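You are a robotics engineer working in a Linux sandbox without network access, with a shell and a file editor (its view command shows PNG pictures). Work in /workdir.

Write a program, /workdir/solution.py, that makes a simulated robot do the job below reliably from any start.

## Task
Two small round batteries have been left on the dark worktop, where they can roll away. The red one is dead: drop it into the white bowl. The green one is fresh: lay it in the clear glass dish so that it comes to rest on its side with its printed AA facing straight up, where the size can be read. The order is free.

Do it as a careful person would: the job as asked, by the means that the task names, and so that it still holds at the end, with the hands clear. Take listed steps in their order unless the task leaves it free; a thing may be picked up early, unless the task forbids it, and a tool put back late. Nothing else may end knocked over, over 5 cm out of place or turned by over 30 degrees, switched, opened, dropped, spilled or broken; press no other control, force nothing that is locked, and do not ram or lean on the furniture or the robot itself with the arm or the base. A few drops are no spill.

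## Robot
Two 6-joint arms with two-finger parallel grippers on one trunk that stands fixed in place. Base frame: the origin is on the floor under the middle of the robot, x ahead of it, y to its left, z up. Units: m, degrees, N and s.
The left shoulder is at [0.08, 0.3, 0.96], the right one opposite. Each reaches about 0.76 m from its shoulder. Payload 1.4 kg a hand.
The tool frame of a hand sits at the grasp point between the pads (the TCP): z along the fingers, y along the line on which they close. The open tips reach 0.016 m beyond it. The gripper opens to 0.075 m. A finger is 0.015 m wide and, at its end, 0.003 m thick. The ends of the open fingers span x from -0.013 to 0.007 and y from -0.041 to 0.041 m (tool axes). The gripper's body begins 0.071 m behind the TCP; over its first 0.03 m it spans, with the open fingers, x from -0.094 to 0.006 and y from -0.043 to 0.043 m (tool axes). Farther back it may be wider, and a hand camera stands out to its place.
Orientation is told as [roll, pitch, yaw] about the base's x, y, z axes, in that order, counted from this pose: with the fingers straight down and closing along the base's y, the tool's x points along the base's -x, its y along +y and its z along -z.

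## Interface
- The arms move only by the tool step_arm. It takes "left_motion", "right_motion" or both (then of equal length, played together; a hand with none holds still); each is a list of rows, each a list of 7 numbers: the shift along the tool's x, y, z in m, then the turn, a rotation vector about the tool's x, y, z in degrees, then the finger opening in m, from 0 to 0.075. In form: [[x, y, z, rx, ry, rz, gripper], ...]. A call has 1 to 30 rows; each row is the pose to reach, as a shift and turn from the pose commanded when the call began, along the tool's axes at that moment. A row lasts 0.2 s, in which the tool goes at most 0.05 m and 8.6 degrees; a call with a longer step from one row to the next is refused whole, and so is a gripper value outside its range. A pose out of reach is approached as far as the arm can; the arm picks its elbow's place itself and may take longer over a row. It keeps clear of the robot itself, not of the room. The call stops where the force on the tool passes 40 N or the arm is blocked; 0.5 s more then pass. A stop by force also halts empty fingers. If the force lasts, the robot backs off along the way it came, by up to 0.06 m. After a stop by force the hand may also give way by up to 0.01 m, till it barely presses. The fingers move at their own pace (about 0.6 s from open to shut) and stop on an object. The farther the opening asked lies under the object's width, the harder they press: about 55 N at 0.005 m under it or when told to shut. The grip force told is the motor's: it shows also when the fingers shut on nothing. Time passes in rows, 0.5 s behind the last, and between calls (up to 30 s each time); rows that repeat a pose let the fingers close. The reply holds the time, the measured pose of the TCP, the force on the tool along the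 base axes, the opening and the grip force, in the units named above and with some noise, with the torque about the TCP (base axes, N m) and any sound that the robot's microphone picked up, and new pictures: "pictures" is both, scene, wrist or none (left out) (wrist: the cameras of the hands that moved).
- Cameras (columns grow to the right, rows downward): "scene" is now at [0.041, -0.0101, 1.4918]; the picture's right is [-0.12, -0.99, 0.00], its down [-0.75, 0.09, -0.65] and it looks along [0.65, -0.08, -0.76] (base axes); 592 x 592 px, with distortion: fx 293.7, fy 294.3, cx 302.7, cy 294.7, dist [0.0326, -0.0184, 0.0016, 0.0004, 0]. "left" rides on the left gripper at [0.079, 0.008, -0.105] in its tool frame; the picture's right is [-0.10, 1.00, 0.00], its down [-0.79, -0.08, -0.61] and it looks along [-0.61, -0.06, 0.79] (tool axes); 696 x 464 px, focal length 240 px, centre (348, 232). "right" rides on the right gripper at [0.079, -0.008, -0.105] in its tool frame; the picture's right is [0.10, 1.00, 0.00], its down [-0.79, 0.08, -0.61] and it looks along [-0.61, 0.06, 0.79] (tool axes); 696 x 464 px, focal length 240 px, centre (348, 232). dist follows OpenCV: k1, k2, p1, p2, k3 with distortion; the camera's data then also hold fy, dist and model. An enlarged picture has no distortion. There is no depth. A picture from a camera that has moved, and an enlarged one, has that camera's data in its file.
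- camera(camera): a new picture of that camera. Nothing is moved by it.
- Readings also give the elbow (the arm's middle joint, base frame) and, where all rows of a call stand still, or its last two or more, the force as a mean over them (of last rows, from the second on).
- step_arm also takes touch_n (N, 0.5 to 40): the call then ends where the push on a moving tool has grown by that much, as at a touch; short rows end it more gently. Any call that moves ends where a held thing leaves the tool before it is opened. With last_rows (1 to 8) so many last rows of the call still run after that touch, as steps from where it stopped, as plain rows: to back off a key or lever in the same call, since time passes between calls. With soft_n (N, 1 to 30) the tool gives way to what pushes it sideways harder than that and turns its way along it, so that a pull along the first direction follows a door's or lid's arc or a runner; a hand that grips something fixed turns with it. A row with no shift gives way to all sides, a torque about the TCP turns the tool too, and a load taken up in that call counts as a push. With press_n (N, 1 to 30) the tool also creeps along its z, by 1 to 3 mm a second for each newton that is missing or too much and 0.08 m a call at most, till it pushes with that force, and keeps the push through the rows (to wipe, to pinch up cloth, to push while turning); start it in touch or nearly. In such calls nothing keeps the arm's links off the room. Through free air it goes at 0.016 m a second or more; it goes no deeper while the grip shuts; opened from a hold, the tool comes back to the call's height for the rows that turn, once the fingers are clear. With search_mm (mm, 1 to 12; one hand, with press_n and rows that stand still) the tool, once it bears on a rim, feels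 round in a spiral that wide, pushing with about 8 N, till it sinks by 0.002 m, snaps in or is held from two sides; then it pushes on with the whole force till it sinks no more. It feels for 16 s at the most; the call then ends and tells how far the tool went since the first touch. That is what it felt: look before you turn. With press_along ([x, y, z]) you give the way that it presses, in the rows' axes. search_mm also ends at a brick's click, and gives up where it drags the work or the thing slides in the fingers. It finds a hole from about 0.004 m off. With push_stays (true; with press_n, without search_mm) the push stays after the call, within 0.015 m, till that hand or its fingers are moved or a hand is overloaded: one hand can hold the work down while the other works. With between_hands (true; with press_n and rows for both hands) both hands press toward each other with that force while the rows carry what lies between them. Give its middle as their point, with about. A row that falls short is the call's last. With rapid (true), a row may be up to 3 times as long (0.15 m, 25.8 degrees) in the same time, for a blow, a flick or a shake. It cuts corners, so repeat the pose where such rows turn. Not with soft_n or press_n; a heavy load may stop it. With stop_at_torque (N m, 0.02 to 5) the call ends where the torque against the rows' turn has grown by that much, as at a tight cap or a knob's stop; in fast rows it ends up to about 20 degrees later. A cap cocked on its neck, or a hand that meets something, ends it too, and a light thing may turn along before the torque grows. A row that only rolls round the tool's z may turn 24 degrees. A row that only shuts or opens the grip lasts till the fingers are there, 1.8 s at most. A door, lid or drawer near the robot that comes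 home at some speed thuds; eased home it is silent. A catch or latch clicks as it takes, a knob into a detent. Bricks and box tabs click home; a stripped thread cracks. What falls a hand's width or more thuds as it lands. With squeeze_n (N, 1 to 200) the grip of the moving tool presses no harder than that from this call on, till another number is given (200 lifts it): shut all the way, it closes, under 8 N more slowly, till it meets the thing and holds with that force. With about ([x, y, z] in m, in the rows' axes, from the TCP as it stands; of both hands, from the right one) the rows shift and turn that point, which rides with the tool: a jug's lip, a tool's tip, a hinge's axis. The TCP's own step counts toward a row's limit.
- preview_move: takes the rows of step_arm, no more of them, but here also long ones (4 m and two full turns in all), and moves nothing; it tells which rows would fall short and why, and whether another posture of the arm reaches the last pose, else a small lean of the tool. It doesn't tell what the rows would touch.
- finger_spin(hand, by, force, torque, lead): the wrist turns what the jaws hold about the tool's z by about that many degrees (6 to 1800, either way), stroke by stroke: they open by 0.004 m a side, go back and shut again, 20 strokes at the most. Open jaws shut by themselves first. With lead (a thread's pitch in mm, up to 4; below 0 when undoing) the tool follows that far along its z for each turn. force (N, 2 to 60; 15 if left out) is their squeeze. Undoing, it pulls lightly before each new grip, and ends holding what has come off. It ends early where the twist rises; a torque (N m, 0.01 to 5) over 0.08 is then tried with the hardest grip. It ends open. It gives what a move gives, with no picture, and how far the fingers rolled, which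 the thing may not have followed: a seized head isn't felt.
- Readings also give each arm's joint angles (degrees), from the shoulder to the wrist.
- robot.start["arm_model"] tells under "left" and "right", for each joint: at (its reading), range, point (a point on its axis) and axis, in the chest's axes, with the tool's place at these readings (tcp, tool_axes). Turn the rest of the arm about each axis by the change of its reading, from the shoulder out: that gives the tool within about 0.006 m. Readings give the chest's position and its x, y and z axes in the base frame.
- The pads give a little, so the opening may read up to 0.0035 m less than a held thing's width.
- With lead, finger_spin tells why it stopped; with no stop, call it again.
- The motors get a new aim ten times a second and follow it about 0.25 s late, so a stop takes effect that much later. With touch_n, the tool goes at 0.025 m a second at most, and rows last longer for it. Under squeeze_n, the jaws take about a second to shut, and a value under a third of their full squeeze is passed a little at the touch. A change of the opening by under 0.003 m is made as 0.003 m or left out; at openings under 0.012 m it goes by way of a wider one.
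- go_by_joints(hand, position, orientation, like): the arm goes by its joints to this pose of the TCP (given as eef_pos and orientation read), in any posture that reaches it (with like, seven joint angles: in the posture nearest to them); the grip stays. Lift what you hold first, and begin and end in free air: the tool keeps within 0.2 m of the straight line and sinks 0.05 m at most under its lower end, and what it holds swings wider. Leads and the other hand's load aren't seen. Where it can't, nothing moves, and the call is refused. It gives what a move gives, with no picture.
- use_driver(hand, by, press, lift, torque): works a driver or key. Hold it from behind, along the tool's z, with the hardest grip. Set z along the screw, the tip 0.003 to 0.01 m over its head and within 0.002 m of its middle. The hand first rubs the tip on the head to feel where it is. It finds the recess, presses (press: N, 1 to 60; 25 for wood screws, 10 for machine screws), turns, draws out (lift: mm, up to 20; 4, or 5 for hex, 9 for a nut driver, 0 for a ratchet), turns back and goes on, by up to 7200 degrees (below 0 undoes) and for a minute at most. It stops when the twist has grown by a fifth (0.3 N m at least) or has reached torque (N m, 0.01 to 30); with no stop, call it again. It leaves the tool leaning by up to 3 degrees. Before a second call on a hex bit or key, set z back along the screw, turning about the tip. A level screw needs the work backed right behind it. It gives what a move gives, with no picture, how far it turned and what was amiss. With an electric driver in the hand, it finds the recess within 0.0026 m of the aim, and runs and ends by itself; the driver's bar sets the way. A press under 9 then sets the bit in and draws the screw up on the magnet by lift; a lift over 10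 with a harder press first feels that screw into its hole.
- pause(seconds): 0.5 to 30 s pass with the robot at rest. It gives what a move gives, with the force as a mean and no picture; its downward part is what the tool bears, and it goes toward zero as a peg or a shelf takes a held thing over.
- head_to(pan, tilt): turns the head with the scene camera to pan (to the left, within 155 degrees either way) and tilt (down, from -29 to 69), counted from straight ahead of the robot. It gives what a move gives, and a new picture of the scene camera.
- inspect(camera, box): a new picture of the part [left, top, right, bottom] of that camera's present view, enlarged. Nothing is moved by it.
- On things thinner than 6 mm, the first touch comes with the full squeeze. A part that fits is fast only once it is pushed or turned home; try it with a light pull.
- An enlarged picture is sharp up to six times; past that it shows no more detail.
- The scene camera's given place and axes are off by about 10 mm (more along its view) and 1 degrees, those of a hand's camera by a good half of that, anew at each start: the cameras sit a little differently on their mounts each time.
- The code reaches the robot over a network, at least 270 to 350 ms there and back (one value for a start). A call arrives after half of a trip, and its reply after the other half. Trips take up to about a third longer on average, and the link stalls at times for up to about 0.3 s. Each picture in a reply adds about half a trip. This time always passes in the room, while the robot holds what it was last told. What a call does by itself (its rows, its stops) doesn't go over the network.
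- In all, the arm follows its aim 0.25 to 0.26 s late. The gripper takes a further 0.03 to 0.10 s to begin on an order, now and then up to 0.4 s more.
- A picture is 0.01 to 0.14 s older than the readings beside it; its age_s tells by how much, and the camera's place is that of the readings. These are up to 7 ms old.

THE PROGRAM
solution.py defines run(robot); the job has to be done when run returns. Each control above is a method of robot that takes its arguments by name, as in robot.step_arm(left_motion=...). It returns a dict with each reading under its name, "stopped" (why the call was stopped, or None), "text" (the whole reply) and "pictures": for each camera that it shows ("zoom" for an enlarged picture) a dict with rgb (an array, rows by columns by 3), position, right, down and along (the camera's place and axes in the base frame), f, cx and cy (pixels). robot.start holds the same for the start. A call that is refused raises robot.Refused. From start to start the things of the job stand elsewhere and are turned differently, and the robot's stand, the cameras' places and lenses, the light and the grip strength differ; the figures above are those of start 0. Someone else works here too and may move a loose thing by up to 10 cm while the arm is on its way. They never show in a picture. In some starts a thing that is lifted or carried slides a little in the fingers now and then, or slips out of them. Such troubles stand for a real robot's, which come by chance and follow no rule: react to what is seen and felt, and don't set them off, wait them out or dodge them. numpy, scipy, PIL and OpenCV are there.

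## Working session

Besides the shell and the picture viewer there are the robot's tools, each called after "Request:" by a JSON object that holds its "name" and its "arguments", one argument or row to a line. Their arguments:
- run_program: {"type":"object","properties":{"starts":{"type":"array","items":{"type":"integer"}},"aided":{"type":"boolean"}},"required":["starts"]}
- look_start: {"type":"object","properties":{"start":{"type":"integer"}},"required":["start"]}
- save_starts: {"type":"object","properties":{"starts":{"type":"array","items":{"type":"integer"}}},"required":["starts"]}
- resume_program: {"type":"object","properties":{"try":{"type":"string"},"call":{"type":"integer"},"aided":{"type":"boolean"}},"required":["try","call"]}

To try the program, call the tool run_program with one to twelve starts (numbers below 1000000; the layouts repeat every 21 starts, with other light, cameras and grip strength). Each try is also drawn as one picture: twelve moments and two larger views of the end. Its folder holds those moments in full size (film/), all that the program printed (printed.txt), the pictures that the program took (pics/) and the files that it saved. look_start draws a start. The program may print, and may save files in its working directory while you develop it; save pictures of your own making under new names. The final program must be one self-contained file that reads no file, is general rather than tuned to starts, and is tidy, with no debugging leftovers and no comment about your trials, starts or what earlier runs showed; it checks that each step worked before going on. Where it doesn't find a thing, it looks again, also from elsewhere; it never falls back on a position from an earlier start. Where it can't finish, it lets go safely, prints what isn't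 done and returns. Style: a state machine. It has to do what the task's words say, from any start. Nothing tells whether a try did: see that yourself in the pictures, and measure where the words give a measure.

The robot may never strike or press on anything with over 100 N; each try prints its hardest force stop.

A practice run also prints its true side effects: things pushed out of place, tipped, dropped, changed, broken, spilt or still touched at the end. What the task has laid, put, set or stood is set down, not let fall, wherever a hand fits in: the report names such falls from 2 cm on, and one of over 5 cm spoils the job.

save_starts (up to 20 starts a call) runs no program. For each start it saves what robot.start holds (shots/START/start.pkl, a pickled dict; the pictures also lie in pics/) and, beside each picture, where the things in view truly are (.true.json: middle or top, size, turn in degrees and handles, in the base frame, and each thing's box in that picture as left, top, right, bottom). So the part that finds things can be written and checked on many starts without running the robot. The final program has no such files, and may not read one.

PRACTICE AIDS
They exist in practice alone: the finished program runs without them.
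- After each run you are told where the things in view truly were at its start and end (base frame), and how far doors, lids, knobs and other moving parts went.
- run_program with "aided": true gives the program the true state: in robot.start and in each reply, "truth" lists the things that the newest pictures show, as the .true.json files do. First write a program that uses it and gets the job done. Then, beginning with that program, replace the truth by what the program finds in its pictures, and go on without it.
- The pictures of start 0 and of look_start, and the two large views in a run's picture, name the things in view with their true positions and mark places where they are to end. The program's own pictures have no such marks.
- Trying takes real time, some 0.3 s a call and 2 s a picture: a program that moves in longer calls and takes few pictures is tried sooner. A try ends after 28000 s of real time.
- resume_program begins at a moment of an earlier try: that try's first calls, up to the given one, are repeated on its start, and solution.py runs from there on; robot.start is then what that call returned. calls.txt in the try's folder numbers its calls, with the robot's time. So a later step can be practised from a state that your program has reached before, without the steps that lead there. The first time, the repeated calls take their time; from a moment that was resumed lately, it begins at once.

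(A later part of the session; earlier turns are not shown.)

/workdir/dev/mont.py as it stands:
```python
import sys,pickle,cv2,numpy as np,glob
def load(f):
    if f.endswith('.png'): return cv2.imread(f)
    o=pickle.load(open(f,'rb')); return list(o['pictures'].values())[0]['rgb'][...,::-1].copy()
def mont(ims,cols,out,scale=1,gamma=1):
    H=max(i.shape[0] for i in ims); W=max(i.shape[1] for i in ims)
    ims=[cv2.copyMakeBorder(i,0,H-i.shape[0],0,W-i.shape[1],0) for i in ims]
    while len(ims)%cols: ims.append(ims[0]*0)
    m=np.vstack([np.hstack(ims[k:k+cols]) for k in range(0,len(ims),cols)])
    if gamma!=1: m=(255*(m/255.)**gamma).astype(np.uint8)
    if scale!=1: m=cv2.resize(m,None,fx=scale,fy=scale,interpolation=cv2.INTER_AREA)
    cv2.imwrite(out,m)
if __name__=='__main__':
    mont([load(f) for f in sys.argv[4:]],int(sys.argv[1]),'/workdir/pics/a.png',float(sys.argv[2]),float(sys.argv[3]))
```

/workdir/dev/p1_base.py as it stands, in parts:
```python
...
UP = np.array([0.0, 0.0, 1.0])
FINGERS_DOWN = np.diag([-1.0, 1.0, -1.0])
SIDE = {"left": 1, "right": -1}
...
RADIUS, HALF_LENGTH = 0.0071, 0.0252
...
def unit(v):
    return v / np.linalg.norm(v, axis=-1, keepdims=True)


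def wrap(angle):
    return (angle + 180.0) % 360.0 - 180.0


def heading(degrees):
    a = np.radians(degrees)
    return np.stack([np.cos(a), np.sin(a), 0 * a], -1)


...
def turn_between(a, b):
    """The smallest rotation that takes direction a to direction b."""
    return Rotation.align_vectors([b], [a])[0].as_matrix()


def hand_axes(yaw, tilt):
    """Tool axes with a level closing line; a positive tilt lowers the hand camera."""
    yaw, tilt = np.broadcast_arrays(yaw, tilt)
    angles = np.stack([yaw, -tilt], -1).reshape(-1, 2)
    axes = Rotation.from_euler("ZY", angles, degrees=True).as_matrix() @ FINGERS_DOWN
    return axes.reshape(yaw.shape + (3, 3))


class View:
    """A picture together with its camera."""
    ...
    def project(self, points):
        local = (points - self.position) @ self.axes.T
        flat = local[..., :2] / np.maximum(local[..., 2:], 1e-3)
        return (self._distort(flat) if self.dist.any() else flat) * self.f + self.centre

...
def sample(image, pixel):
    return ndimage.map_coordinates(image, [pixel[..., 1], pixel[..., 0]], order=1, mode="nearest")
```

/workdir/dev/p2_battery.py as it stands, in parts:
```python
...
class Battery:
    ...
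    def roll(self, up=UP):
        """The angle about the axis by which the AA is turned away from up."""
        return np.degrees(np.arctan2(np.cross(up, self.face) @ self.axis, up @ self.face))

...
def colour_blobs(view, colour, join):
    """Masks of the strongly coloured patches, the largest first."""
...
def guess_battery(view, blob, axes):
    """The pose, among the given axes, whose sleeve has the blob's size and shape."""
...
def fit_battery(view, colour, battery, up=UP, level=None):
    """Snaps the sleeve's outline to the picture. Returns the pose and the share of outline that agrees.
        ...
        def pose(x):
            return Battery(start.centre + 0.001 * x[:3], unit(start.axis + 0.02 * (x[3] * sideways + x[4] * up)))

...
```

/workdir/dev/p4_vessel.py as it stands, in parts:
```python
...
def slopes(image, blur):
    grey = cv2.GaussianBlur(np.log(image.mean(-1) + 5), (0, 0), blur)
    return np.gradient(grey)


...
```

```bash
cd /workdir; cat > dev/p5_arm.py <<'EOF'


# ---------------------------------------------------------------- arms and hands

OPEN = 0.075
PINCH = np.array([0.002, 0.0, 0.0118])  # where a battery's axis goes: on the pads, the tips within its girth


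class Reach:
    """Closed-form joint angles of an arm: base yaw, three pitch joints, wrist yaw and wrist roll."""

    def __init__(self, model, chest):
        used = [k for k, axis in enumerate(model["axis"]) if np.linalg.norm(axis) > 0.5]
        axis, point = np.array(model["axis"])[used], np.array(model["point"])[used] + chest
        tcp, tool = np.array(model["tcp"]) + chest, np.array(model["tool_axes"]).T
        self.limits = np.array(model["range"])[used]
        self.base = point[0] * [1, 1, 0]
        wrist = point[4] + axis[4] * ((point[5] - point[4]) @ axis[4])
        self.wrist = tool.T @ (wrist - tcp)
        outward = np.cross(axis[1], UP)
        chain = np.array([complex(p[2], (p - self.base) @ outward) for p in (*point[1:4], wrist)])
        self.shoulder, self.links = chain[0], np.abs(np.diff(chain))
        self.signs = np.sign([axis[0][2], 1, 1, 1, axis[4] @ outward, axis[5] @ tool[:, 2]])
        self.zero = np.zeros(6)
        self.zero = np.array(model["at"])[used] - self.joints(tcp, tool)

    def plane(self, position, axes):
        """The wrist's place, and the level directions along and across the plane of the arm."""
        wrist = position + axes @ self.wrist - self.base
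        outward = unit(wrist * [1, 1, 0])
        return wrist, outward, np.cross(UP, outward)

    def joints(self, position, axes):
        wrist, outward, across = self.plane(position, axes)
        x, y, z = np.moveaxis((axes * across[..., None]).sum(-2), -1, 0)
        last = axes[..., 2, 2] + 1j * (axes[..., 2] * outward).sum(-1)
        last = last / np.abs(last)
        span = wrist[..., 2] + 1j * (wrist * outward).sum(-1) - self.links[2] * last - self.shoulder
        upper, lower = self.links[:2]
        elbow = np.arccos(np.clip((np.abs(span) ** 2 - upper ** 2 - lower ** 2) / (2 * upper * lower), -1, 1))
        shoulder = np.angle(span / (upper + lower * np.exp(1j * elbow)))
        angles = [np.arctan2(outward[..., 1], outward[..., 0]), shoulder, elbow,
                  np.angle(last * np.exp(-1j * (shoulder + elbow))), np.arcsin(np.clip(z, -1, 1)), np.arctan2(x, y)]
        return np.degrees(np.stack(angles, -1)) * self.signs + self.zero

    def margin(self, position, axes):
        """Degrees to the nearest joint limit; a nearly straight elbow counts as one."""
        joints = self.joints(position, axes)
        to_limits = np.minimum(joints - self.limits[:, 0], self.limits[:, 1] - joints).min(-1)
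        return np.minimum(to_limits, joints[..., 2] - self.zero[2] - 10)

    def lean_in(self, point, axes, spare=3.0):
        """The tool pose with PINCH at the point, leaned outward no more than reaching it takes."""
        across = self.plane(point, axes)[2]
        leaned = Rotation.from_rotvec(np.outer(np.arange(0, 60, 0.5), -across), degrees=True).as_matrix() @ axes
        positions = point - leaned @ PINCH
        margins = self.margin(positions, leaned)
        pick = np.argmax(margins >= min(spare, margins.max()))
        return positions[pick], leaned[pick]


class Hand:
    """One arm with its gripper and camera. Places are those of the PINCH point."""

    def __init__(self, robot, name):
        self.robot, self.name = robot, name
        self.reach = Reach(robot.start["arm_model"][name], np.array(robot.start["chest position"]))
        self.read(robot.start)
        self.aim = self.position, self.axes
        self.opening = OPEN
        camera = View(robot.start["pictures"][name])
        self.eye = self.axes.T @ (camera.position - self.position)
        self.eye_axes = camera.axes @ self.axes
        self.eye_error = None
        self.lens = {k: robot.start["pictures"][name][k] for k in ("f", "cx", "cy")}
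        self.frame = camera.size

    def read(self, reply):
        self.position = np.array(reply[self.name + "_eef_pos"])
        self.axes = Rotation.from_euler("xyz", reply[self.name + "_orientation"], degrees=True).as_matrix() @ FINGERS_DOWN
        self.width = reply[self.name + "_grip_width"]

    @property
    def point(self):
        return self.position + self.axes @ PINCH

    def send(self, poses, **options):
        """Plays tool poses as rows. Returns False if the arm was stopped or fell short."""
        for first in range(0, len(poses), 30):
            chunk, (origin, frame) = poses[first:first + 30], self.aim
            rows = [[*(frame.T @ (position - origin)).tolist(),
                     *Rotation.from_matrix(frame.T @ axes).as_rotvec(degrees=True).tolist(), float(self.opening)]
                    for position, axes in chunk]
            reply = self.robot.step_arm(**{self.name + "_motion": rows}, **options)
            self.read(reply)
            if reply["stopped"] or "out of reach" in reply["text"]:
                self.aim = self.position, self.axes
                print("STOP", reply["stopped"], [l for l in reply["text"].splitlines() if "reach" in l])  # DEV
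                return False
            self.aim = chunk[-1]
        if VERBOSE: print("   ", self.name[0], reply["t"], len(poses), np.round(self.point * 1000, 1), "lag", np.round((self.aim[0] - self.position) * 1000, 1), "q", np.round(self.reach.joints(self.position, self.axes), 1), "dq", np.round(self.reach.joints(*self.aim) - self.reach.joints(self.position, self.axes), 2), reply[self.name + "_contact_force"])  # DEV
        return True

    def follow(self, poses, stride=0.03, swing=6.5):
        """Goes through tool poses in rows of at most `stride` metres and `swing` degrees."""
        rows, (start, start_axes) = [], self.aim
        for position, axes in poses:
            twist = Rotation.from_matrix(axes @ start_axes.T).as_rotvec(degrees=True)
            count = int(max(np.linalg.norm(position - start) / stride, np.linalg.norm(twist) / swing)) + 1
            for share in np.arange(1, count + 1) / count:
                rows.append((start + share * (position - start),
                             Rotation.from_rotvec(share * twist, degrees=True).as_matrix() @ start_axes))
            start, start_axes = position, axes
        return self.send(rows + rows[-1:])

    def nudge(self, shift, twist=np.eye(3)):
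        """Moves the aim, so that what the soft joints lag behind it is kept."""
        position, axes = self.aim
        return self.follow([self.reach.lean_in(position + axes @ PINCH + shift, twist @ axes, 0.5)], stride=0.008)

    def settle(self, point, axes, tolerance=0.001, tries=5):
        """Brings the readings to the pose."""
        for _ in range(tries):
            twist = axes @ self.axes.T
            if np.linalg.norm(point - self.point) < tolerance and Rotation.from_matrix(twist).magnitude() < 0.02:
                return True
            if not self.nudge(point - self.point, twist):
                break
        return False

    def grip(self, opening, **options):
        self.opening = opening
        return self.send([self.aim] * 3, **options)

    def view(self, picture):
        """A picture of this hand's camera, placed by the fingertip calibration."""
        view = View(picture)
        self.axes = view.axes.T @ self.eye_axes
        self.position = view.position - self.axes @ self.eye
        if self.eye_error is not None:
            view.position = view.position + self.axes @ self.eye_error
        return view

    def look(self, point=None, zoom=3.0):
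        """The camera's whole picture, or the part around a point."""
        if point is None:
            return self.view(self.robot.camera(camera=self.name)["pictures"][self.name])
        eye = self.eye if self.eye_error is None else self.eye + self.eye_error
        local = self.eye_axes @ (self.axes.T @ (point - self.position) - eye)
        pixel = self.lens["f"] * local[:2] / max(local[2], 0.01) + [self.lens["cx"], self.lens["cy"]]
        return self.view(self.robot.inspect(camera=self.name, box=zoom_box(pixel, self.frame, zoom))["pictures"]["zoom"])

    def calibrate(self):
        """Finds where the camera truly sits, from the open fingertips before a bright background."""
        self.eye_error = None
        view = self.look(self.point, 3.3)
        view.position, view.axes = self.eye, self.eye_axes
        error, score = fit_fingertips(view, self.width)
        print("calibrate", self.name, error * 1000, score)  # DEV
        if score > 0.7:
            self.eye_error = error
        return self.eye_error is not None


def zoom_box(pixel, frame, zoom):
    size = np.round(frame / zoom)
    corner = np.clip(np.round(pixel - size / 2), 0, frame - size)
    return [int(v) for v in (*corner, *(corner + size))]


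def fit_fingertips(view, width):
    """The camera shift (tool axes) that lays the fingers' known outline on their dark image, and a score."""
    depth = np.array([0.002, 0.004, 0.007, 0.01, 0.014, 0.018, 0.022])
    back = np.stack([0.007 + 0 * depth, 0.0028 + 0.000185 * 1000 * depth, 0.016 - depth], -1)
    depth = np.array([0.011, 0.009, 0.007, 0.005, 0.003])
    pad = np.stack([-0.003 - 0.93 * depth, 0 * depth, 0.016 - depth], -1)
    tip = np.array([[0.007, y, 0.016] for y in (0.0012, 0.0015, 0.0018, 0.0021)])
    points, normals = [], []
    for side in (1, -1):
        middle = view.project(np.array([0.004, side * (width / 2 + 0.001), 0.006]))
        for edge in (back, pad, tip):
            edge = (edge + [0, width / 2, 0]) * [1, side, 1]
            pixel = view.project(edge)
            normal = unit(pixel[-1] - pixel[0])[::-1] * [1, -1]
            points.append(edge)
            normals.append(np.tile(normal * np.sign(normal @ (pixel.mean(0) - middle)), (len(edge), 1)))
    points, normals = np.vstack(points), np.vstack(normals)
    best = np.zeros(3)
    for step, count, blur in ((0.001, 14, 2.5), (0.0002, 8, 1.2)):
        rows, columns = slopes(view.rgb, blur)
        shifts = best + step * (np.indices((2 * count + 1,) * 3).reshape(3, -1).T - count)
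        pixel = view.project(points - shifts[:, None])
        rise = sample(columns, pixel) * normals[:, 0] + sample(rows, pixel) * normals[:, 1]
        scores = (rise / (np.abs(rise) + 0.04 / blur)).mean(-1)
        best = shifts[scores.argmax()]
    return best, float(scores.max())
EOF
cat > dev/exp1.py <<'EOF'
import pickle
VERBOSE=True
np.set_printoptions(precision=3,suppress=True,linewidth=250)
class Spy:
    def __init__(s,r): s.r=r; s.start=r.start; s.Refused=r.Refused; s.truth=None
    def __getattr__(s,n):
        def f(**k):
            o=getattr(s.r,n)(**k)
            if o.get('truth'): s.truth=o['truth']
            return o
        return f
def run(robot):
    robot=Spy(robot); T=robot.start['truth']
    H={n:Hand(robot,n) for n in SIDE}
    def go(h,*poses): h.follow([h.reach.lean_in(np.array(p,float),R) for p,R in poses])
    for n,h in H.items():
        go(h,([*h.point[:2],1.03],h.axes),([0.27,SIDE[n]*0.46,1.10],hand_axes(SIDE[n]*40,25)))
    h=H['right']
    go(h,([0.42,-0.25,1.15],hand_axes(10,75)))
    h.calibrate()
    if h.eye_error is None: return
    P=np.array([t for t in T if t['name']=='aa battery'][0]['centre']); yaw=[t for t in T if t['name']=='aa battery'][0]['yaw']
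    D=np.array([t for t in T if t['name']=='glass dish' and 'top' in t][0]['top'])+[0,0,RADIUS]
    N=[0]
    def see(P,tag):
        v=h.look(P); bl=colour_blobs(v,'green',10)[0]
        b,q=fit_battery(v,'green',guess_battery(v,bl,heading(np.arange(0,180,5.))))
        t=min([t for t in robot.truth if t['name']=='aa battery'],key=lambda t:np.linalg.norm(t['centre']-b.centre))
        print(tag,'in tool',(h.axes.T@(b.centre-h.point))*1000,h.axes.T@b.axis,f'q {q:.2f} err',(b.centre-t['centre'])*1000,'truth',t['centre'],t['yaw'],'TILT',t['tilt'],t['foot_top_z'],'w',h.width)
        pickle.dump(dict(rgb=v.rgb.astype(np.uint8),position=v.position,right=v.axes[0],down=v.axes[1],along=v.axes[2],f=v.f[0],cx=v.centre[0]+.5,cy=v.centre[1]+.5,centre=b.centre,axis=b.axis,truth=t,p=h.position,R=h.axes),open(f'{N[0]:03d}_{tag}.pkl','wb')); N[0]+=1
        return b
    R=hand_axes(wrap(yaw+90),25)
    h.opening=0.068
    go(h,(P+[0,0,0.12],R),(P+[0,0,0.04],R))
    for k in range(6):
        for up in (0.012,0.0,0.0,None):
            b=see(P,'servo'); P=b.centre
            if up is None: break
            R=turn_between(R[:,1],b.axis*np.sign(b.axis@R[:,1]))@R
            h.settle(P+[0,0,up],R,0.0015 if up else 0.0008)
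        h.grip(0.0,squeeze_n=15); h.grip(0.0)
        b=see(P,'shut')
        E=turn_between(unit(R[:,1]*[1,1,0]),R[:,1])
        R=E@hand_axes(0,42 if k%2 else 42) if k==0 else E@hand_axes(0,42)
        hi=0.08 if k==0 else 0.02
        go(h,(P+[0,0,hi],h.axes),(D+[0,0,hi],R),(D+[0,0,0.018],R))
        h.settle(D+[0,0,0.012],R,0.002,2)
        if k<2: h.look()
        for j in range(14):
            z=h.point[2]; h.nudge(np.array([0,0,-0.0025]))
            if z-h.point[2]<0.0006 and h.point[2]<D[2]+0.007: break
        b=see(h.point,'down')
        h.grip(0.062)
        b=see(h.point,'free'); P=b.centre
        R=E@hand_axes(0,4); h.opening=0.066
        go(h,(P+[0,0,0.03],h.axes),(P+[0,0,0.03],R))
EOF
cat dev/p1_base.py dev/p2_battery.py dev/p4_vessel.py dev/p5_arm.py dev/exp1.py > solution.py
cat > /tmp/a.py <<'EOF'
for f in ('p1_base','p2_battery','p4_vessel','p5_arm','util'): exec(open(f'/workdir/dev/{f}.py').read())
class Rb: pass
E=[]
for i in range(21):
    r=Rb(); r.start=pickle.load(open(f'shots/{i}/start.pkl','rb'))
    for n in SIDE:
        h=Hand(r,n); p=dict(r.start['pictures'][n]); p['rgb']=cv2.resize(p['rgb'],None,fx=3,fy=3,interpolation=cv2.INTER_CUBIC); p['f']*=3;p['cx']*=3;p['cy']*=3
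        v=View(p); v.position,v.axes=h.eye,h.eye_axes
        e,s=fit_fingertips(v,h.width); E.append([*e*1000,s])
E=np.array(E); print(np.round(E[:,3],2)); G=E[E[:,3]>0.65]; print(len(G),G.mean(0),G.std(0),np.abs(G).max(0))
EOF
python3 /tmp/a.py
```

```text
[0.86 0.81 0.59 0.87 0.84 0.86 0.82 0.86 0.8  0.78 0.46 0.39 0.2  0.37 0.78 0.85 0.23 0.27 0.78 0.81 0.2  0.44 0.41 0.39 0.29 0.46 0.26 0.28 0.8  0.88 0.84 0.81 0.81 0.87 0.81 0.79 0.75 0.82 0.72
 0.75 0.88 0.8 ]
27 [ 0.8148 -0.2963  1.1778  0.8165] [5.1683 4.2309 4.8486 0.0408] [13.     10.     11.2     0.8833]
```

```bash
cd /workdir; sed -i 's/((0.001, 14, 2.5), (0.0002, 8, 1.2))/((0.0011, 17, 2.5), (0.0002, 10, 1.2))/' dev/p5_arm.py; cat >> dev/exp1.py <<'EOF'
import sys,io,traceback
_run=run
def run(robot):
    out=sys.stdout; sys.stdout=open('log.txt','w')
    try: _run(robot)
    except Exception: traceback.print_exc(file=out)
    sys.stdout.close(); sys.stdout=out
EOF
cat dev/p1_base.py dev/p2_battery.py dev/p4_vessel.py dev/p5_arm.py dev/exp1.py > solution.py
```

```text
(no output)
```

Request:
{"name": "run_program", "arguments": {
  "starts": [43],
  "aided": true
}}

```text
start 43: the program ran to its end; ended at 68 s after 35 calls; force stops 1, the hardest at 40 N; side effects: glass dish was pushed out of place; picture: runs/008_start43/film.png
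truly, at the start (base frame, m): aa battery middle [0.506, -0.115, 0.912], turned -100.0 degrees; glass dish top [0.487, -0.312, 0.91], turned -150.0 degrees; aa battery middle [0.572, -0.066, 0.912], turned 132.0 degrees; bowl top [0.446, 0.198, 0.912], turned 147.0 degrees; glass dish middle [0.487, -0.312, 0.928], turned -150.0 degrees; oven temperature dial middle [0.369, 0.53, 0.805], turned to -0.0 degrees (shut 0.0, open 260.0); white breakfast bowl middle [0.446, 0.198, 0.936], turned 147.0 degrees; mild coffee pod middle [0.667, -0.212, 0.922], turned 176.0 degrees; cutlery drawer middle [0.618, -0.115, 0.792], slid to 0.0 (shut 0.0, open 0.44); pen middle [0.578, -0.549, 0.909], turned -165.0 degrees; coffee tally sheet middle [0.56, -0.575, 0.905], its own corners [[0.421, -0.475, 0.905], [0.429, -0.685, 0.905], [0.699, -0.675, 0.905], [0.691, -0.465, 0.906]], 100% lying open; mild coffee pod middle [0.666, -0.157, 0.922], turned 178.0 degrees; drip grid middle [0.723, -0.375, 0.925], turned -90.0 degrees; long coffee pod middle [0.724, -0.212, 0.922], turned 178.0 degrees; long coffee pod middle [0.725, -0.158, 0.922], turned -177.0 degrees
truly, at the end (base frame, m): aa battery middle [0.432, -0.041, 0.912], turned 176.0 degrees; glass dish top [0.511, -0.398, 0.91], turned -159.0 degrees; aa battery middle [0.572, -0.066, 0.912], turned 132.0 degrees; bowl top [0.446, 0.198, 0.912], turned 147.0 degrees; glass dish middle [0.511, -0.398, 0.928], turned -159.0 degrees; mild coffee pod middle [0.667, -0.212, 0.922], turned 176.0 degrees; mild coffee pod middle [0.666, -0.157, 0.922], turned 178.0 degrees; drip grid middle [0.723, -0.375, 0.925], turned -90.0 degrees; pen middle [0.578, -0.549, 0.909], turned -165.0 degrees; long coffee pod middle [0.724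, -0.212, 0.922], turned 178.0 degrees; cutlery drawer middle [0.618, -0.115, 0.792], slid to 0.0 (shut 0.0, open 0.44); coffee tally sheet middle [0.56, -0.575, 0.905], its own corners [[0.421, -0.475, 0.905], [0.429, -0.685, 0.905], [0.699, -0.675, 0.905], [0.691, -0.465, 0.906]], 100% lying open; long coffee pod middle [0.725, -0.158, 0.922], turned -177.0 degrees; pod tray middle [0.75, -0.185, 0.925], turned 180.0 degrees; decaf coffee pod middle [0.781, -0.214, 0.922], turned -176.0 degrees; oven temperature dial middle [0.369, 0.53, 0.805], turned to -0.0 degrees (shut 0.0, open 260.0)
truly, parts that move: oven temperature dial turns from 0 (shut) to 260 (open) degrees: -0 at the start, -0 to -0 on the way, -0 at the end; cutlery drawer slides from 0 (shut) to 440 (open) mm: 0 at the start, 0 to 0 on the way, 0 at the end; pod chamber lid turns from 0 (shut) to 85 (open) degrees: -0 at the start, -0 to -0 on the way, -0 at the end
Traceback (most recent call last):
  File "solution.py", line 546, in run
    try: _run(robot)
         ~~~~^^^^^^^
  File "solution.py", line 537, in run
    b=see(h.point,'down')
  File "solution.py", line 511, in see
    v=h.look(P); bl=colour_blobs(v,'green',10)[0]
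                    ~~~~~~~~~~~~~~~~~~~~~~~~~~^^^
IndexError: list index out of range
```

```bash
cd /workdir/runs/008_start43; grep -v '^    ' log.txt | sed 's/  */ /g' | cut -c1-200; grep '^    ' log.txt | sed 's/  */ /g' | sed -n 4,36p
```

```text
calibrate right [ 5.9 -0.4 -2.9] 0.8294569839987391
servo in tool [ 43.747 97.642 139.246] [-0.004 -0.999 0.046] q 0.09 err [ -33.079 43.018 -111.438] truth [0.572, -0.066, 0.912] 132.0 TILT 0 [0.905, 0.919] w 0.068
STOP stopped in row 4 (right hand): the force on the tool passed its limit at 40 N (the readings are from after the stop); the commanded pose is now the measured one []
servo in tool [ 66.016 6.69 -33.882] [ 0.868 -0.122 -0.482] q 0.66 err [-4.529 -6.454 1.962] truth [0.451, -0.058, 0.912] 175.0 TILT 132 [0.902, 0.922] w 0.0678
STOP None ['right hand out of reach, approached as far as the arm can: row 12 (row 12: joint 4 at its end (1 is at the shoulder); short by 0.006 m and 7.0 degrees)']
servo in tool [ 22.763 -35.496 -9.732] [ 0.131 -0.957 -0.257] q 0.98 err [-9.208 -3.656 -0.24 ] truth [0.451, -0.058, 0.912] 175.0 TILT 132 [0.902, 0.922] w 0.0675
STOP None ['right hand out of reach, approached as far as the arm can: row 1 (row 1: joint 4 at its end (1 is at the shoulder); short by 0.003 m and 1.0 degrees)']
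servo in tool [ 22.052 -35.068 -8.962] [ 0.115 -0.96 -0.257] q 0.93 err [-9.306 -3.698 -0.488] truth [0.451, -0.058, 0.912] 175.0 TILT 132 [0.902, 0.922] w 0.0675
shut in tool [ 18.177 -24.286 -8.882] [ 0.174 -0.97 -0.169] q 0.91 err [-5.78 -3.506 -0.005] truth [0.431, -0.046, 0.912] 176.0 TILT 179 [0.905, 0.92] w 0.0
STOP None ['right hand out of reach, approached as far as the arm can: row 8 (row 8: joint 6 at its end (1 is at the shoulder); short by 0.011 m and 6.0 degrees)']
 r 15.6 12 [ 505.1 -114.6 946.5] lag [ 0.8 -0.4 5.4] q [ 24.9 37.2 60.5 62.1 104. 32.2] dq [-0.1 -0.45 -0.39 0.21 -0.03 -0.06] [10.0, 4.4, 3.1]
 r 21.7 22 [518.9 -76.9 905.6] lag [ 21. 52.2 -87.3] q [ 30. 49.5 48.7 64.8 109.9 34. ] dq [ 1.73 8.97 3.55 -16.74 -5.33 4.19] [-12.4, -11.3, 27.7]
 r 35.4 3 [454. -64.3 910.4] lag [ 26. -13.8 5.3] q [ 33. 47.7 49.4 88.7 108.7 113.9] dq [-1.3 0.16 -1.03 -2.67 5.08 -0.17] [2.4, 1.3, 4.7]
 r 36.9 3 [454. -64.3 910.4] lag [ 26. -13.8 5.3] q [ 33. 47.7 49.4 88.7 108.7 113.9] dq [-1.3 0.16 -1.03 -2.67 5.08 -0.17] [2.1, 1.1, 4.3]
 r 48.9 35 [ 483.6 -305.2 932.8] lag [ 3.6 -6.4 -3.6] q [ -1.9 7.9 110.6 22.5 87.2 -0.2] dq [-0.16 1.6 -1.49 0.82 1.42 -1.31] [-5.2, 2.5, -0.3]
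 r 50.4 3 [ 488.9 -311.3 931.3] lag [ 1.9 -7. -5.7] q [ -2.2 9.2 109.2 22.7 88.1 -1.5] dq [-0.03 1.84 -1.61 1.36 1.96 -1.35] [-4.2, 0.6, 0.1]
 r 52.2 2 [ 489. -311.3 931.2] lag [ 1.8 -7. -8.1] q [ -2.2 9.3 109.2 22.7 88.1 -1.5] dq [-0.03 1.96 -1.18 0.82 1.96 -1.35] [-2.7, 1.4, 1.4]
 r 53.4 2 [ 490.7 -311.7 930. ] lag [ 0.1 -6.6 -9.4] q [ -2.2 9.6 109.2 22.1 88.1 -1.6] dq [-0. 1.82 -0.81 0.79 1.95 -1.26] [-0.2, 0.3, 3.6]
 r 54.7 2 [ 491.4 -312.3 928.9] lag [ -0.6 -6. -10.8] q [ -2.2 9.6 109.6 21.4 88.2 -1.6] dq [ 0.05 1.96 -0.79 0.93 1.89 -1.22] [-0.5, 0.5, 3.7]
 r 56.0 2 [ 492. -312.3 927.1] lag [ -1.1 -6. -11.5] q [ -2.2 9.7 109.9 20.9 88.3 -1.5] dq [-0. 1.97 -0.7 0.93 1.76 -1.26] [0.2, 1.7, 3.2]
 r 57.2 2 [ 491.9 -312.6 923.4] lag [ -1.1 -5.7 -10.3] q [ -2.2 10. 110.4 20.2 88.3 -1.6] dq [ 0.05 1.84 -0.78 1.04 1.78 -1.23] [-0.7, 0.8, 3.3]
 r 58.5 2 [ 492.3 -312.6 922. ] lag [ -1.4 -5.7 -11.4] q [ -2.2 10. 110.8 19.6 88.4 -1.6] dq [ 0.02 1.99 -0.79 1.11 1.74 -1.17] [-0.4, 2.0, 3.3]
 r 59.7 2 [ 491.6 -313.1 918.2] lag [ -0.8 -5.3 -10.1] q [ -2.3 10.3 111.3 19. 88.4 -1.6] dq [ 0.07 1.91 -0.91 1.11 1.7 -1.21] [-0.1, 0.8, 2.4]
 r 61.0 2 [ 492.1 -313.2 916.2] lag [ -1.2 -5.2 -10.6] q [ -2.3 10.4 111.8 18.3 88.4 -1.7] dq [ 0.06 2. -1. 1.31 1.66 -1.15] [-0.6, 0.6, 3.2]
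 r 62.2 2 [ 491.6 -313.1 912.5] lag [-0.8 -5.3 -9.4] q [ -2.2 10.7 112.2 17.8 88.4 -1.7] dq [ 0.04 1.88 -1.05 1.28 1.64 -1.15] [-0.1, 1.3, 3.0]
 r 63.5 2 [ 492. -313.2 911.4] lag [ -1.1 -5.2 -10.8] q [ -2.3 10.8 112.4 17.4 88.4 -1.7] dq [ 0.05 1.99 -0.9 1.11 1.66 -1.14] [-1.0, 2.5, 3.5]
 r 64.7 2 [ 492.8 -313.3 909.2] lag [ -1.9 -5.1 -11.1] q [ -2.2 11. 112.7 16.7 88.6 -1.6] dq [ 0.02 1.92 -0.79 1.19 1.54 -1.17] [0.1, 2.0, 3.3]
 r 66.0 2 [ 492.3 -313.4 905.3] lag [-1.5 -5. -9.7] q [ -2.2 11.4 113.1 16.2 88.5 -1.7] dq [ 0.04 1.78 -0.87 1.2 1.54 -1.16] [-0.3, 1.1, 3.7]
 r 67.2 2 [ 492.4 -313.4 905.1] lag [ -1.6 -5. -12. ] q [ -2.2 11.4 113.1 16.1 88.5 -1.7] dq [ 0.03 1.95 -0.52 0.68 1.54 -1.16] [-0.4, 1.2, 6.5]
```

```bash
cd /workdir/runs/008_start43; ls pics/*.png | head -4; python3 ../../dev/mont.py 2 0.8 0.7 $(ls pics/*zoom.png | head -2)
```

```text
pics/000_left.png
pics/000_right.png
pics/000_scene.png
pics/005_zoom.png
```

View /workdir/pics/a.png

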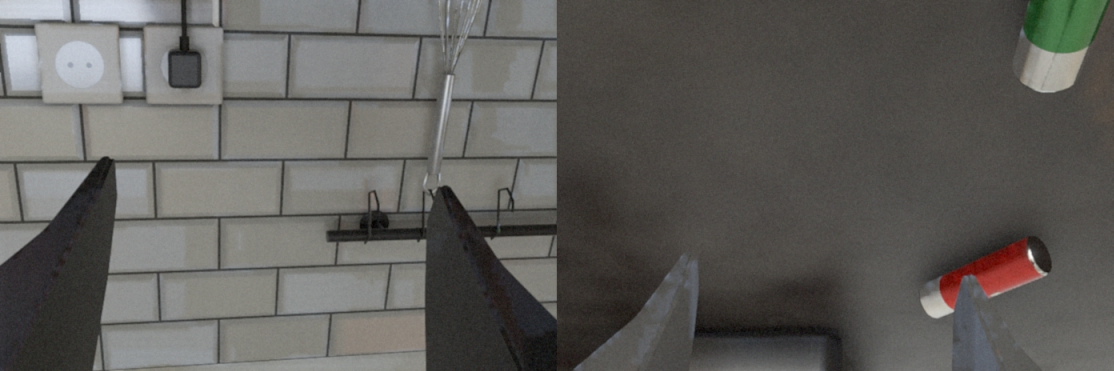

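```bash
cd /workdir; sed -i "s/^        return b$/        assert q>0.55 and abs(b.centre[2]-0.912)<0.025\n        return b/" dev/exp1.py; cat dev/p1_base.py dev/p2_battery.py dev/p4_vessel.py dev/p5_arm.py dev/exp1.py > solution.py
```

```text
(no output)
```

Request:
{"name": "run_program", "arguments": {
  "starts": [22],
  "aided": true
}}

```text
start 22: the program ran to its end; ended at 54 s after 31 calls; force stops 0; side effects: battery is still touched; picture: runs/009_start22/film.png
truly, at the start (base frame, m): aa battery middle [0.506, -0.115, 0.912], turned -100.0 degrees; glass dish top [0.487, -0.312, 0.91], turned -150.0 degrees; aa battery middle [0.572, -0.066, 0.912], turned 132.0 degrees; bowl top [0.446, 0.198, 0.912], turned 147.0 degrees; glass dish middle [0.487, -0.312, 0.928], turned -150.0 degrees; oven temperature dial middle [0.369, 0.53, 0.805], turned to -0.0 degrees (shut 0.0, open 260.0); white breakfast bowl middle [0.446, 0.198, 0.936], turned 147.0 degrees; mild coffee pod middle [0.667, -0.212, 0.922], turned 176.0 degrees; cutlery drawer middle [0.618, -0.115, 0.792], slid to 0.0 (shut 0.0, open 0.44); pen middle [0.578, -0.549, 0.909], turned -165.0 degrees; coffee tally sheet middle [0.56, -0.575, 0.905], its own corners [[0.421, -0.475, 0.905], [0.429, -0.685, 0.905], [0.699, -0.675, 0.905], [0.691, -0.465, 0.906]], 100% lying open; mild coffee pod middle [0.666, -0.157, 0.922], turned 178.0 degrees; drip grid middle [0.723, -0.375, 0.925], turned -90.0 degrees; long coffee pod middle [0.724, -0.212, 0.922], turned 178.0 degrees; long coffee pod middle [0.725, -0.158, 0.922], turned -177.0 degrees
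truly, at the end (base frame, m): aa battery middle [0.482, -0.31, 0.917], turned -93.0 degrees; glass dish top [0.487, -0.312, 0.91], turned -149.0 degrees; aa battery middle [0.572, -0.066, 0.912], turned 132.0 degrees; bowl top [0.446, 0.198, 0.912], turned 147.0 degrees; glass dish middle [0.487, -0.312, 0.928], turned -149.0 degrees; mild coffee pod middle [0.667, -0.212, 0.922], turned 176.0 degrees; mild coffee pod middle [0.666, -0.157, 0.922], turned 178.0 degrees; drip grid middle [0.723, -0.375, 0.925], turned -90.0 degrees; pen middle [0.578, -0.549, 0.909], turned -165.0 degrees; long coffee pod middle [0.724, -0.212, 0.922], turned 178.0 degrees; cutlery drawer middle [0.618, -0.115, 0.792], slid to 0.0 (shut 0.0, open 0.44); coffee tally sheet middle [0.56, -0.575, 0.905], its own corners [[0.421, -0.475, 0.905], [0.429, -0.685, 0.905], [0.699, -0.675, 0.905], [0.691, -0.465, 0.906]], 100% lying open; long coffee pod middle [0.725, -0.158, 0.922], turned -177.0 degrees; pod tray middle [0.75, -0.185, 0.925], turned 180.0 degrees; decaf coffee pod middle [0.781, -0.214, 0.922], turned -176.0 degrees; oven temperature dial middle [0.369, 0.53, 0.805], turned to -0.0 degrees (shut 0.0, open 260.0)
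truly, parts that move: oven temperature dial turns from 0 (shut) to 260 (open) degrees: -0 at the start, -0 to -0 on the way, -0 at the end; cutlery drawer slides from 0 (shut) to 440 (open) mm: 0 at the start, 0 to 0 on the way, 0 at the end; pod chamber lid turns from 0 (shut) to 85 (open) degrees: -0 at the start, -0 to -0 on the way, -0 at the end
Traceback (most recent call last):
  File "solution.py", line 547, in run
    try: _run(robot)
         ~~~~^^^^^^^
  File "solution.py", line 538, in run
    b=see(h.point,'down')
  File "solution.py", line 516, in see
    assert q>0.55 and abs(b.centre[2]-0.912)<0.025
           ^^^^^^^^^^^^^^^^^^^^^^^^^^^^^^^^^^^^^^^
AssertionError
```

```bash
cd /workdir/runs/009_start22; grep -v '^    ' log.txt | sed 's/  */ /g' | awk '/^servo/{l=$0;next} {if(l)print l; l=""; print}' | cut -c1-200; grep '^    ' log.txt | sed 's/  */ /g' | sed -n 4,34p | cut -d'[' -f1-5
```

```text
calibrate right [-9.9 -6.2 13.4] 0.8031355543130693
servo in tool [0.228 0.178 0.249] [ 0.005 -1. -0.008] q 0.77 err [ 1.473 -4.864 -3.651] truth [0.506, -0.115, 0.912] -100.0 TILT 0 [0.905, 0.919] w 0.0681
shut in tool [ 1.988 -0.276 -0.723] [-0.011 -1. 0.01 ] q 0.77 err [ 0.907 -3.694 -3.766] truth [0.507, -0.116, 0.912] -100.0 TILT 3 [0.905, 0.92] w 0.0491
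down in tool [-31.195 3.902 48.338] [ 0.066 -0.995 -0.077] q 0.29 err [ 60.925 1.901 -18.979] truth [0.482, -0.31, 0.917] -93.0 TILT 13 [0.908, 0.926] w 0.0494
 r 18.8 12 [ 506.8 -115.9 948. ] lag [-0.9 0.8 3.9] q [ 24.8 37.7 59.3 62.7 104.3 32. ] dq [ 0. -0.94 0.75 -0.51 -0.32 0.2 ] 
 r 21.5 5 [ 502.7 -118.6 919.2] lag [ 0.7 -0.4 4.9] q [ 24.6 35.4 69.7 53.8 103. 28.1] dq [-0.14 -0.96 0.62 -0.67 -0.22 -0.18] 
 r 22.8 2 [ 503.9 -119. 919.9] lag [ 1.2 -1.2 5.6] q [ 24.5 35.2 70. 53.3 103.1 27.7] dq [-0.23 -0.84 0.26 -0.35 -0.16 -0.22] 
 r 25.1 3 [ 507.6 -119.8 914.8] lag [ 0.7 -1.6 -1. ] q [ 24.2 35.3 71.2 51.4 103.1 27.8] dq [-0.16 0.04 0.18 -0.23 0.11 -0.13] 
 r 26.4 2 [ 508. -119.7 913.4] lag [-0.1 -2.2 -5.9] q [ 24.3 35.3 71.5 51. 103.2 27.8] dq [-0.12 0.88 -0.25 0.34 0.35 -0.06] 
 r 27.6 2 [ 506.2 -120.4 908.2] lag [ 0.7 -2.3 -5.6] q [ 24.3 35.9 71.4 51.4 103.3 27.9] dq [-0.12 1.07 -0.61 0.5 0.48 -0.05] 
 r 28.9 2 [ 506.2 -120.5 908.3] lag [ 1.5 -2.3 -5.4] q [ 24.3 36.1 71.2 51.6 103.3 27.8] dq [-0.11 1.13 -0.72 0.43 0.61 0.02] 
 r 30.1 2 [ 506.2 -120.5 908.3] lag [ 2.2 -2.2 -5.3] q [ 24.3 36.3 70.7 52. 103.3 27.8] dq [-0.1 0.93 -0.34 -0.09 0.74 0.06] 
 r 32.2 2 [ 507.2 -119.9 908.4] lag [ 2. -2.1 -5.8] q [ 24.3 36.4 70.6 51.9 103.3 28. ] dq [-0.05 0.8 0.01 -0.43 0.78 -0.08] 
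 r 35.8 3 [ 509.9 -119.8 908.1] lag [-0.6 -2.2 -5.5] q [ 24.3 36.5 70.6 51.3 103.8 28. ] dq [-0.08 0.65 0.04 0.15 0.36 -0.1 ] 
 r 37.3 3 [ 509.9 -119.8 908.1] lag [-0.6 -2.2 -5.5] q [ 24.3 36.5 70.6 51.3 103.8 28. ] dq [-0.08 0.65 0.04 0.15 0.36 -0.1 ] 
 r 41.9 14 [ 487.4 -311.9 939.7] lag [-0.4 -0.2 -4.6] q [ -1.2 6.4 112.1 19.7 90.5 -1.6] dq [-0.22 0.15 0.92 -1.12 -0.55 -0.25] 
 r 43.4 3 [ 486.2 -310.8 928.2] lag [ 0.4 -1.4 -3.7] q [ -1.3 6.8 114.4 16.9 90.1 -1.6] dq [-0.38 0.35 0.48 -0.82 -0.63 -0.53] 
 r 45.4 2 [ 486.5 -311.5 926.1] lag [ 0.1 -0.7 -4.1] q [ -1.4 7. 114.7 16.4 90. -1.7] dq [-0.26 0.32 0.61 -0.92 -0.55 -0.44] 
 r 46.6 2 [ 486.2 -311.4 923.6] lag [ 0.4 -0.8 -4.1] q [ -1.4 7.1 115.1 15.8 90. -1.7] dq [-0.28 0.39 0.53 -0.91 -0.56 -0.46] 
 r 48.0 2 [ 486.4 -311.6 920.3] lag [ 0.2 -0.6 -3.3] q [ -1.4 7.4 115.6 15.1 90. -1.7] dq [-0.24 0.3 0.45 -0.74 -0.54 -0.43] 
 r 49.2 2 [ 485.9 -311.8 917.9] lag [ 0.7 -0.4 -3.4] q [ -1.5 7.5 116.1 14.5 89.8 -1.8] dq [-0.16 0.41 0.34 -0.75 -0.38 -0.37] 
 r 50.5 2 [ 485.7 -311.5 915.2] lag [ 0.9 -0.7 -3.2] q [ -1.4 7.7 116.6 13.9 89.8 -1.7] dq [-0.21 0.45 0.25 -0.7 -0.42 -0.41] 
 r 51.8 2 [ 485.8 -311.7 912.8] lag [ 0.8 -0.5 -3.3] q [ -1.5 7.9 116.9 13.3 89.8 -1.8] dq [-0.18 0.44 0.29 -0.72 -0.4 -0.38] 
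 r 53.1 2 [ 486.9 -311.7 912.2] lag [-0.3 -0.5 -5.2] q [ -1.4 8. 117.1 12.7 89.9 -1.7] dq [-0.22 0.55 0.46 -0.7 -0.52 -0.43] 
```

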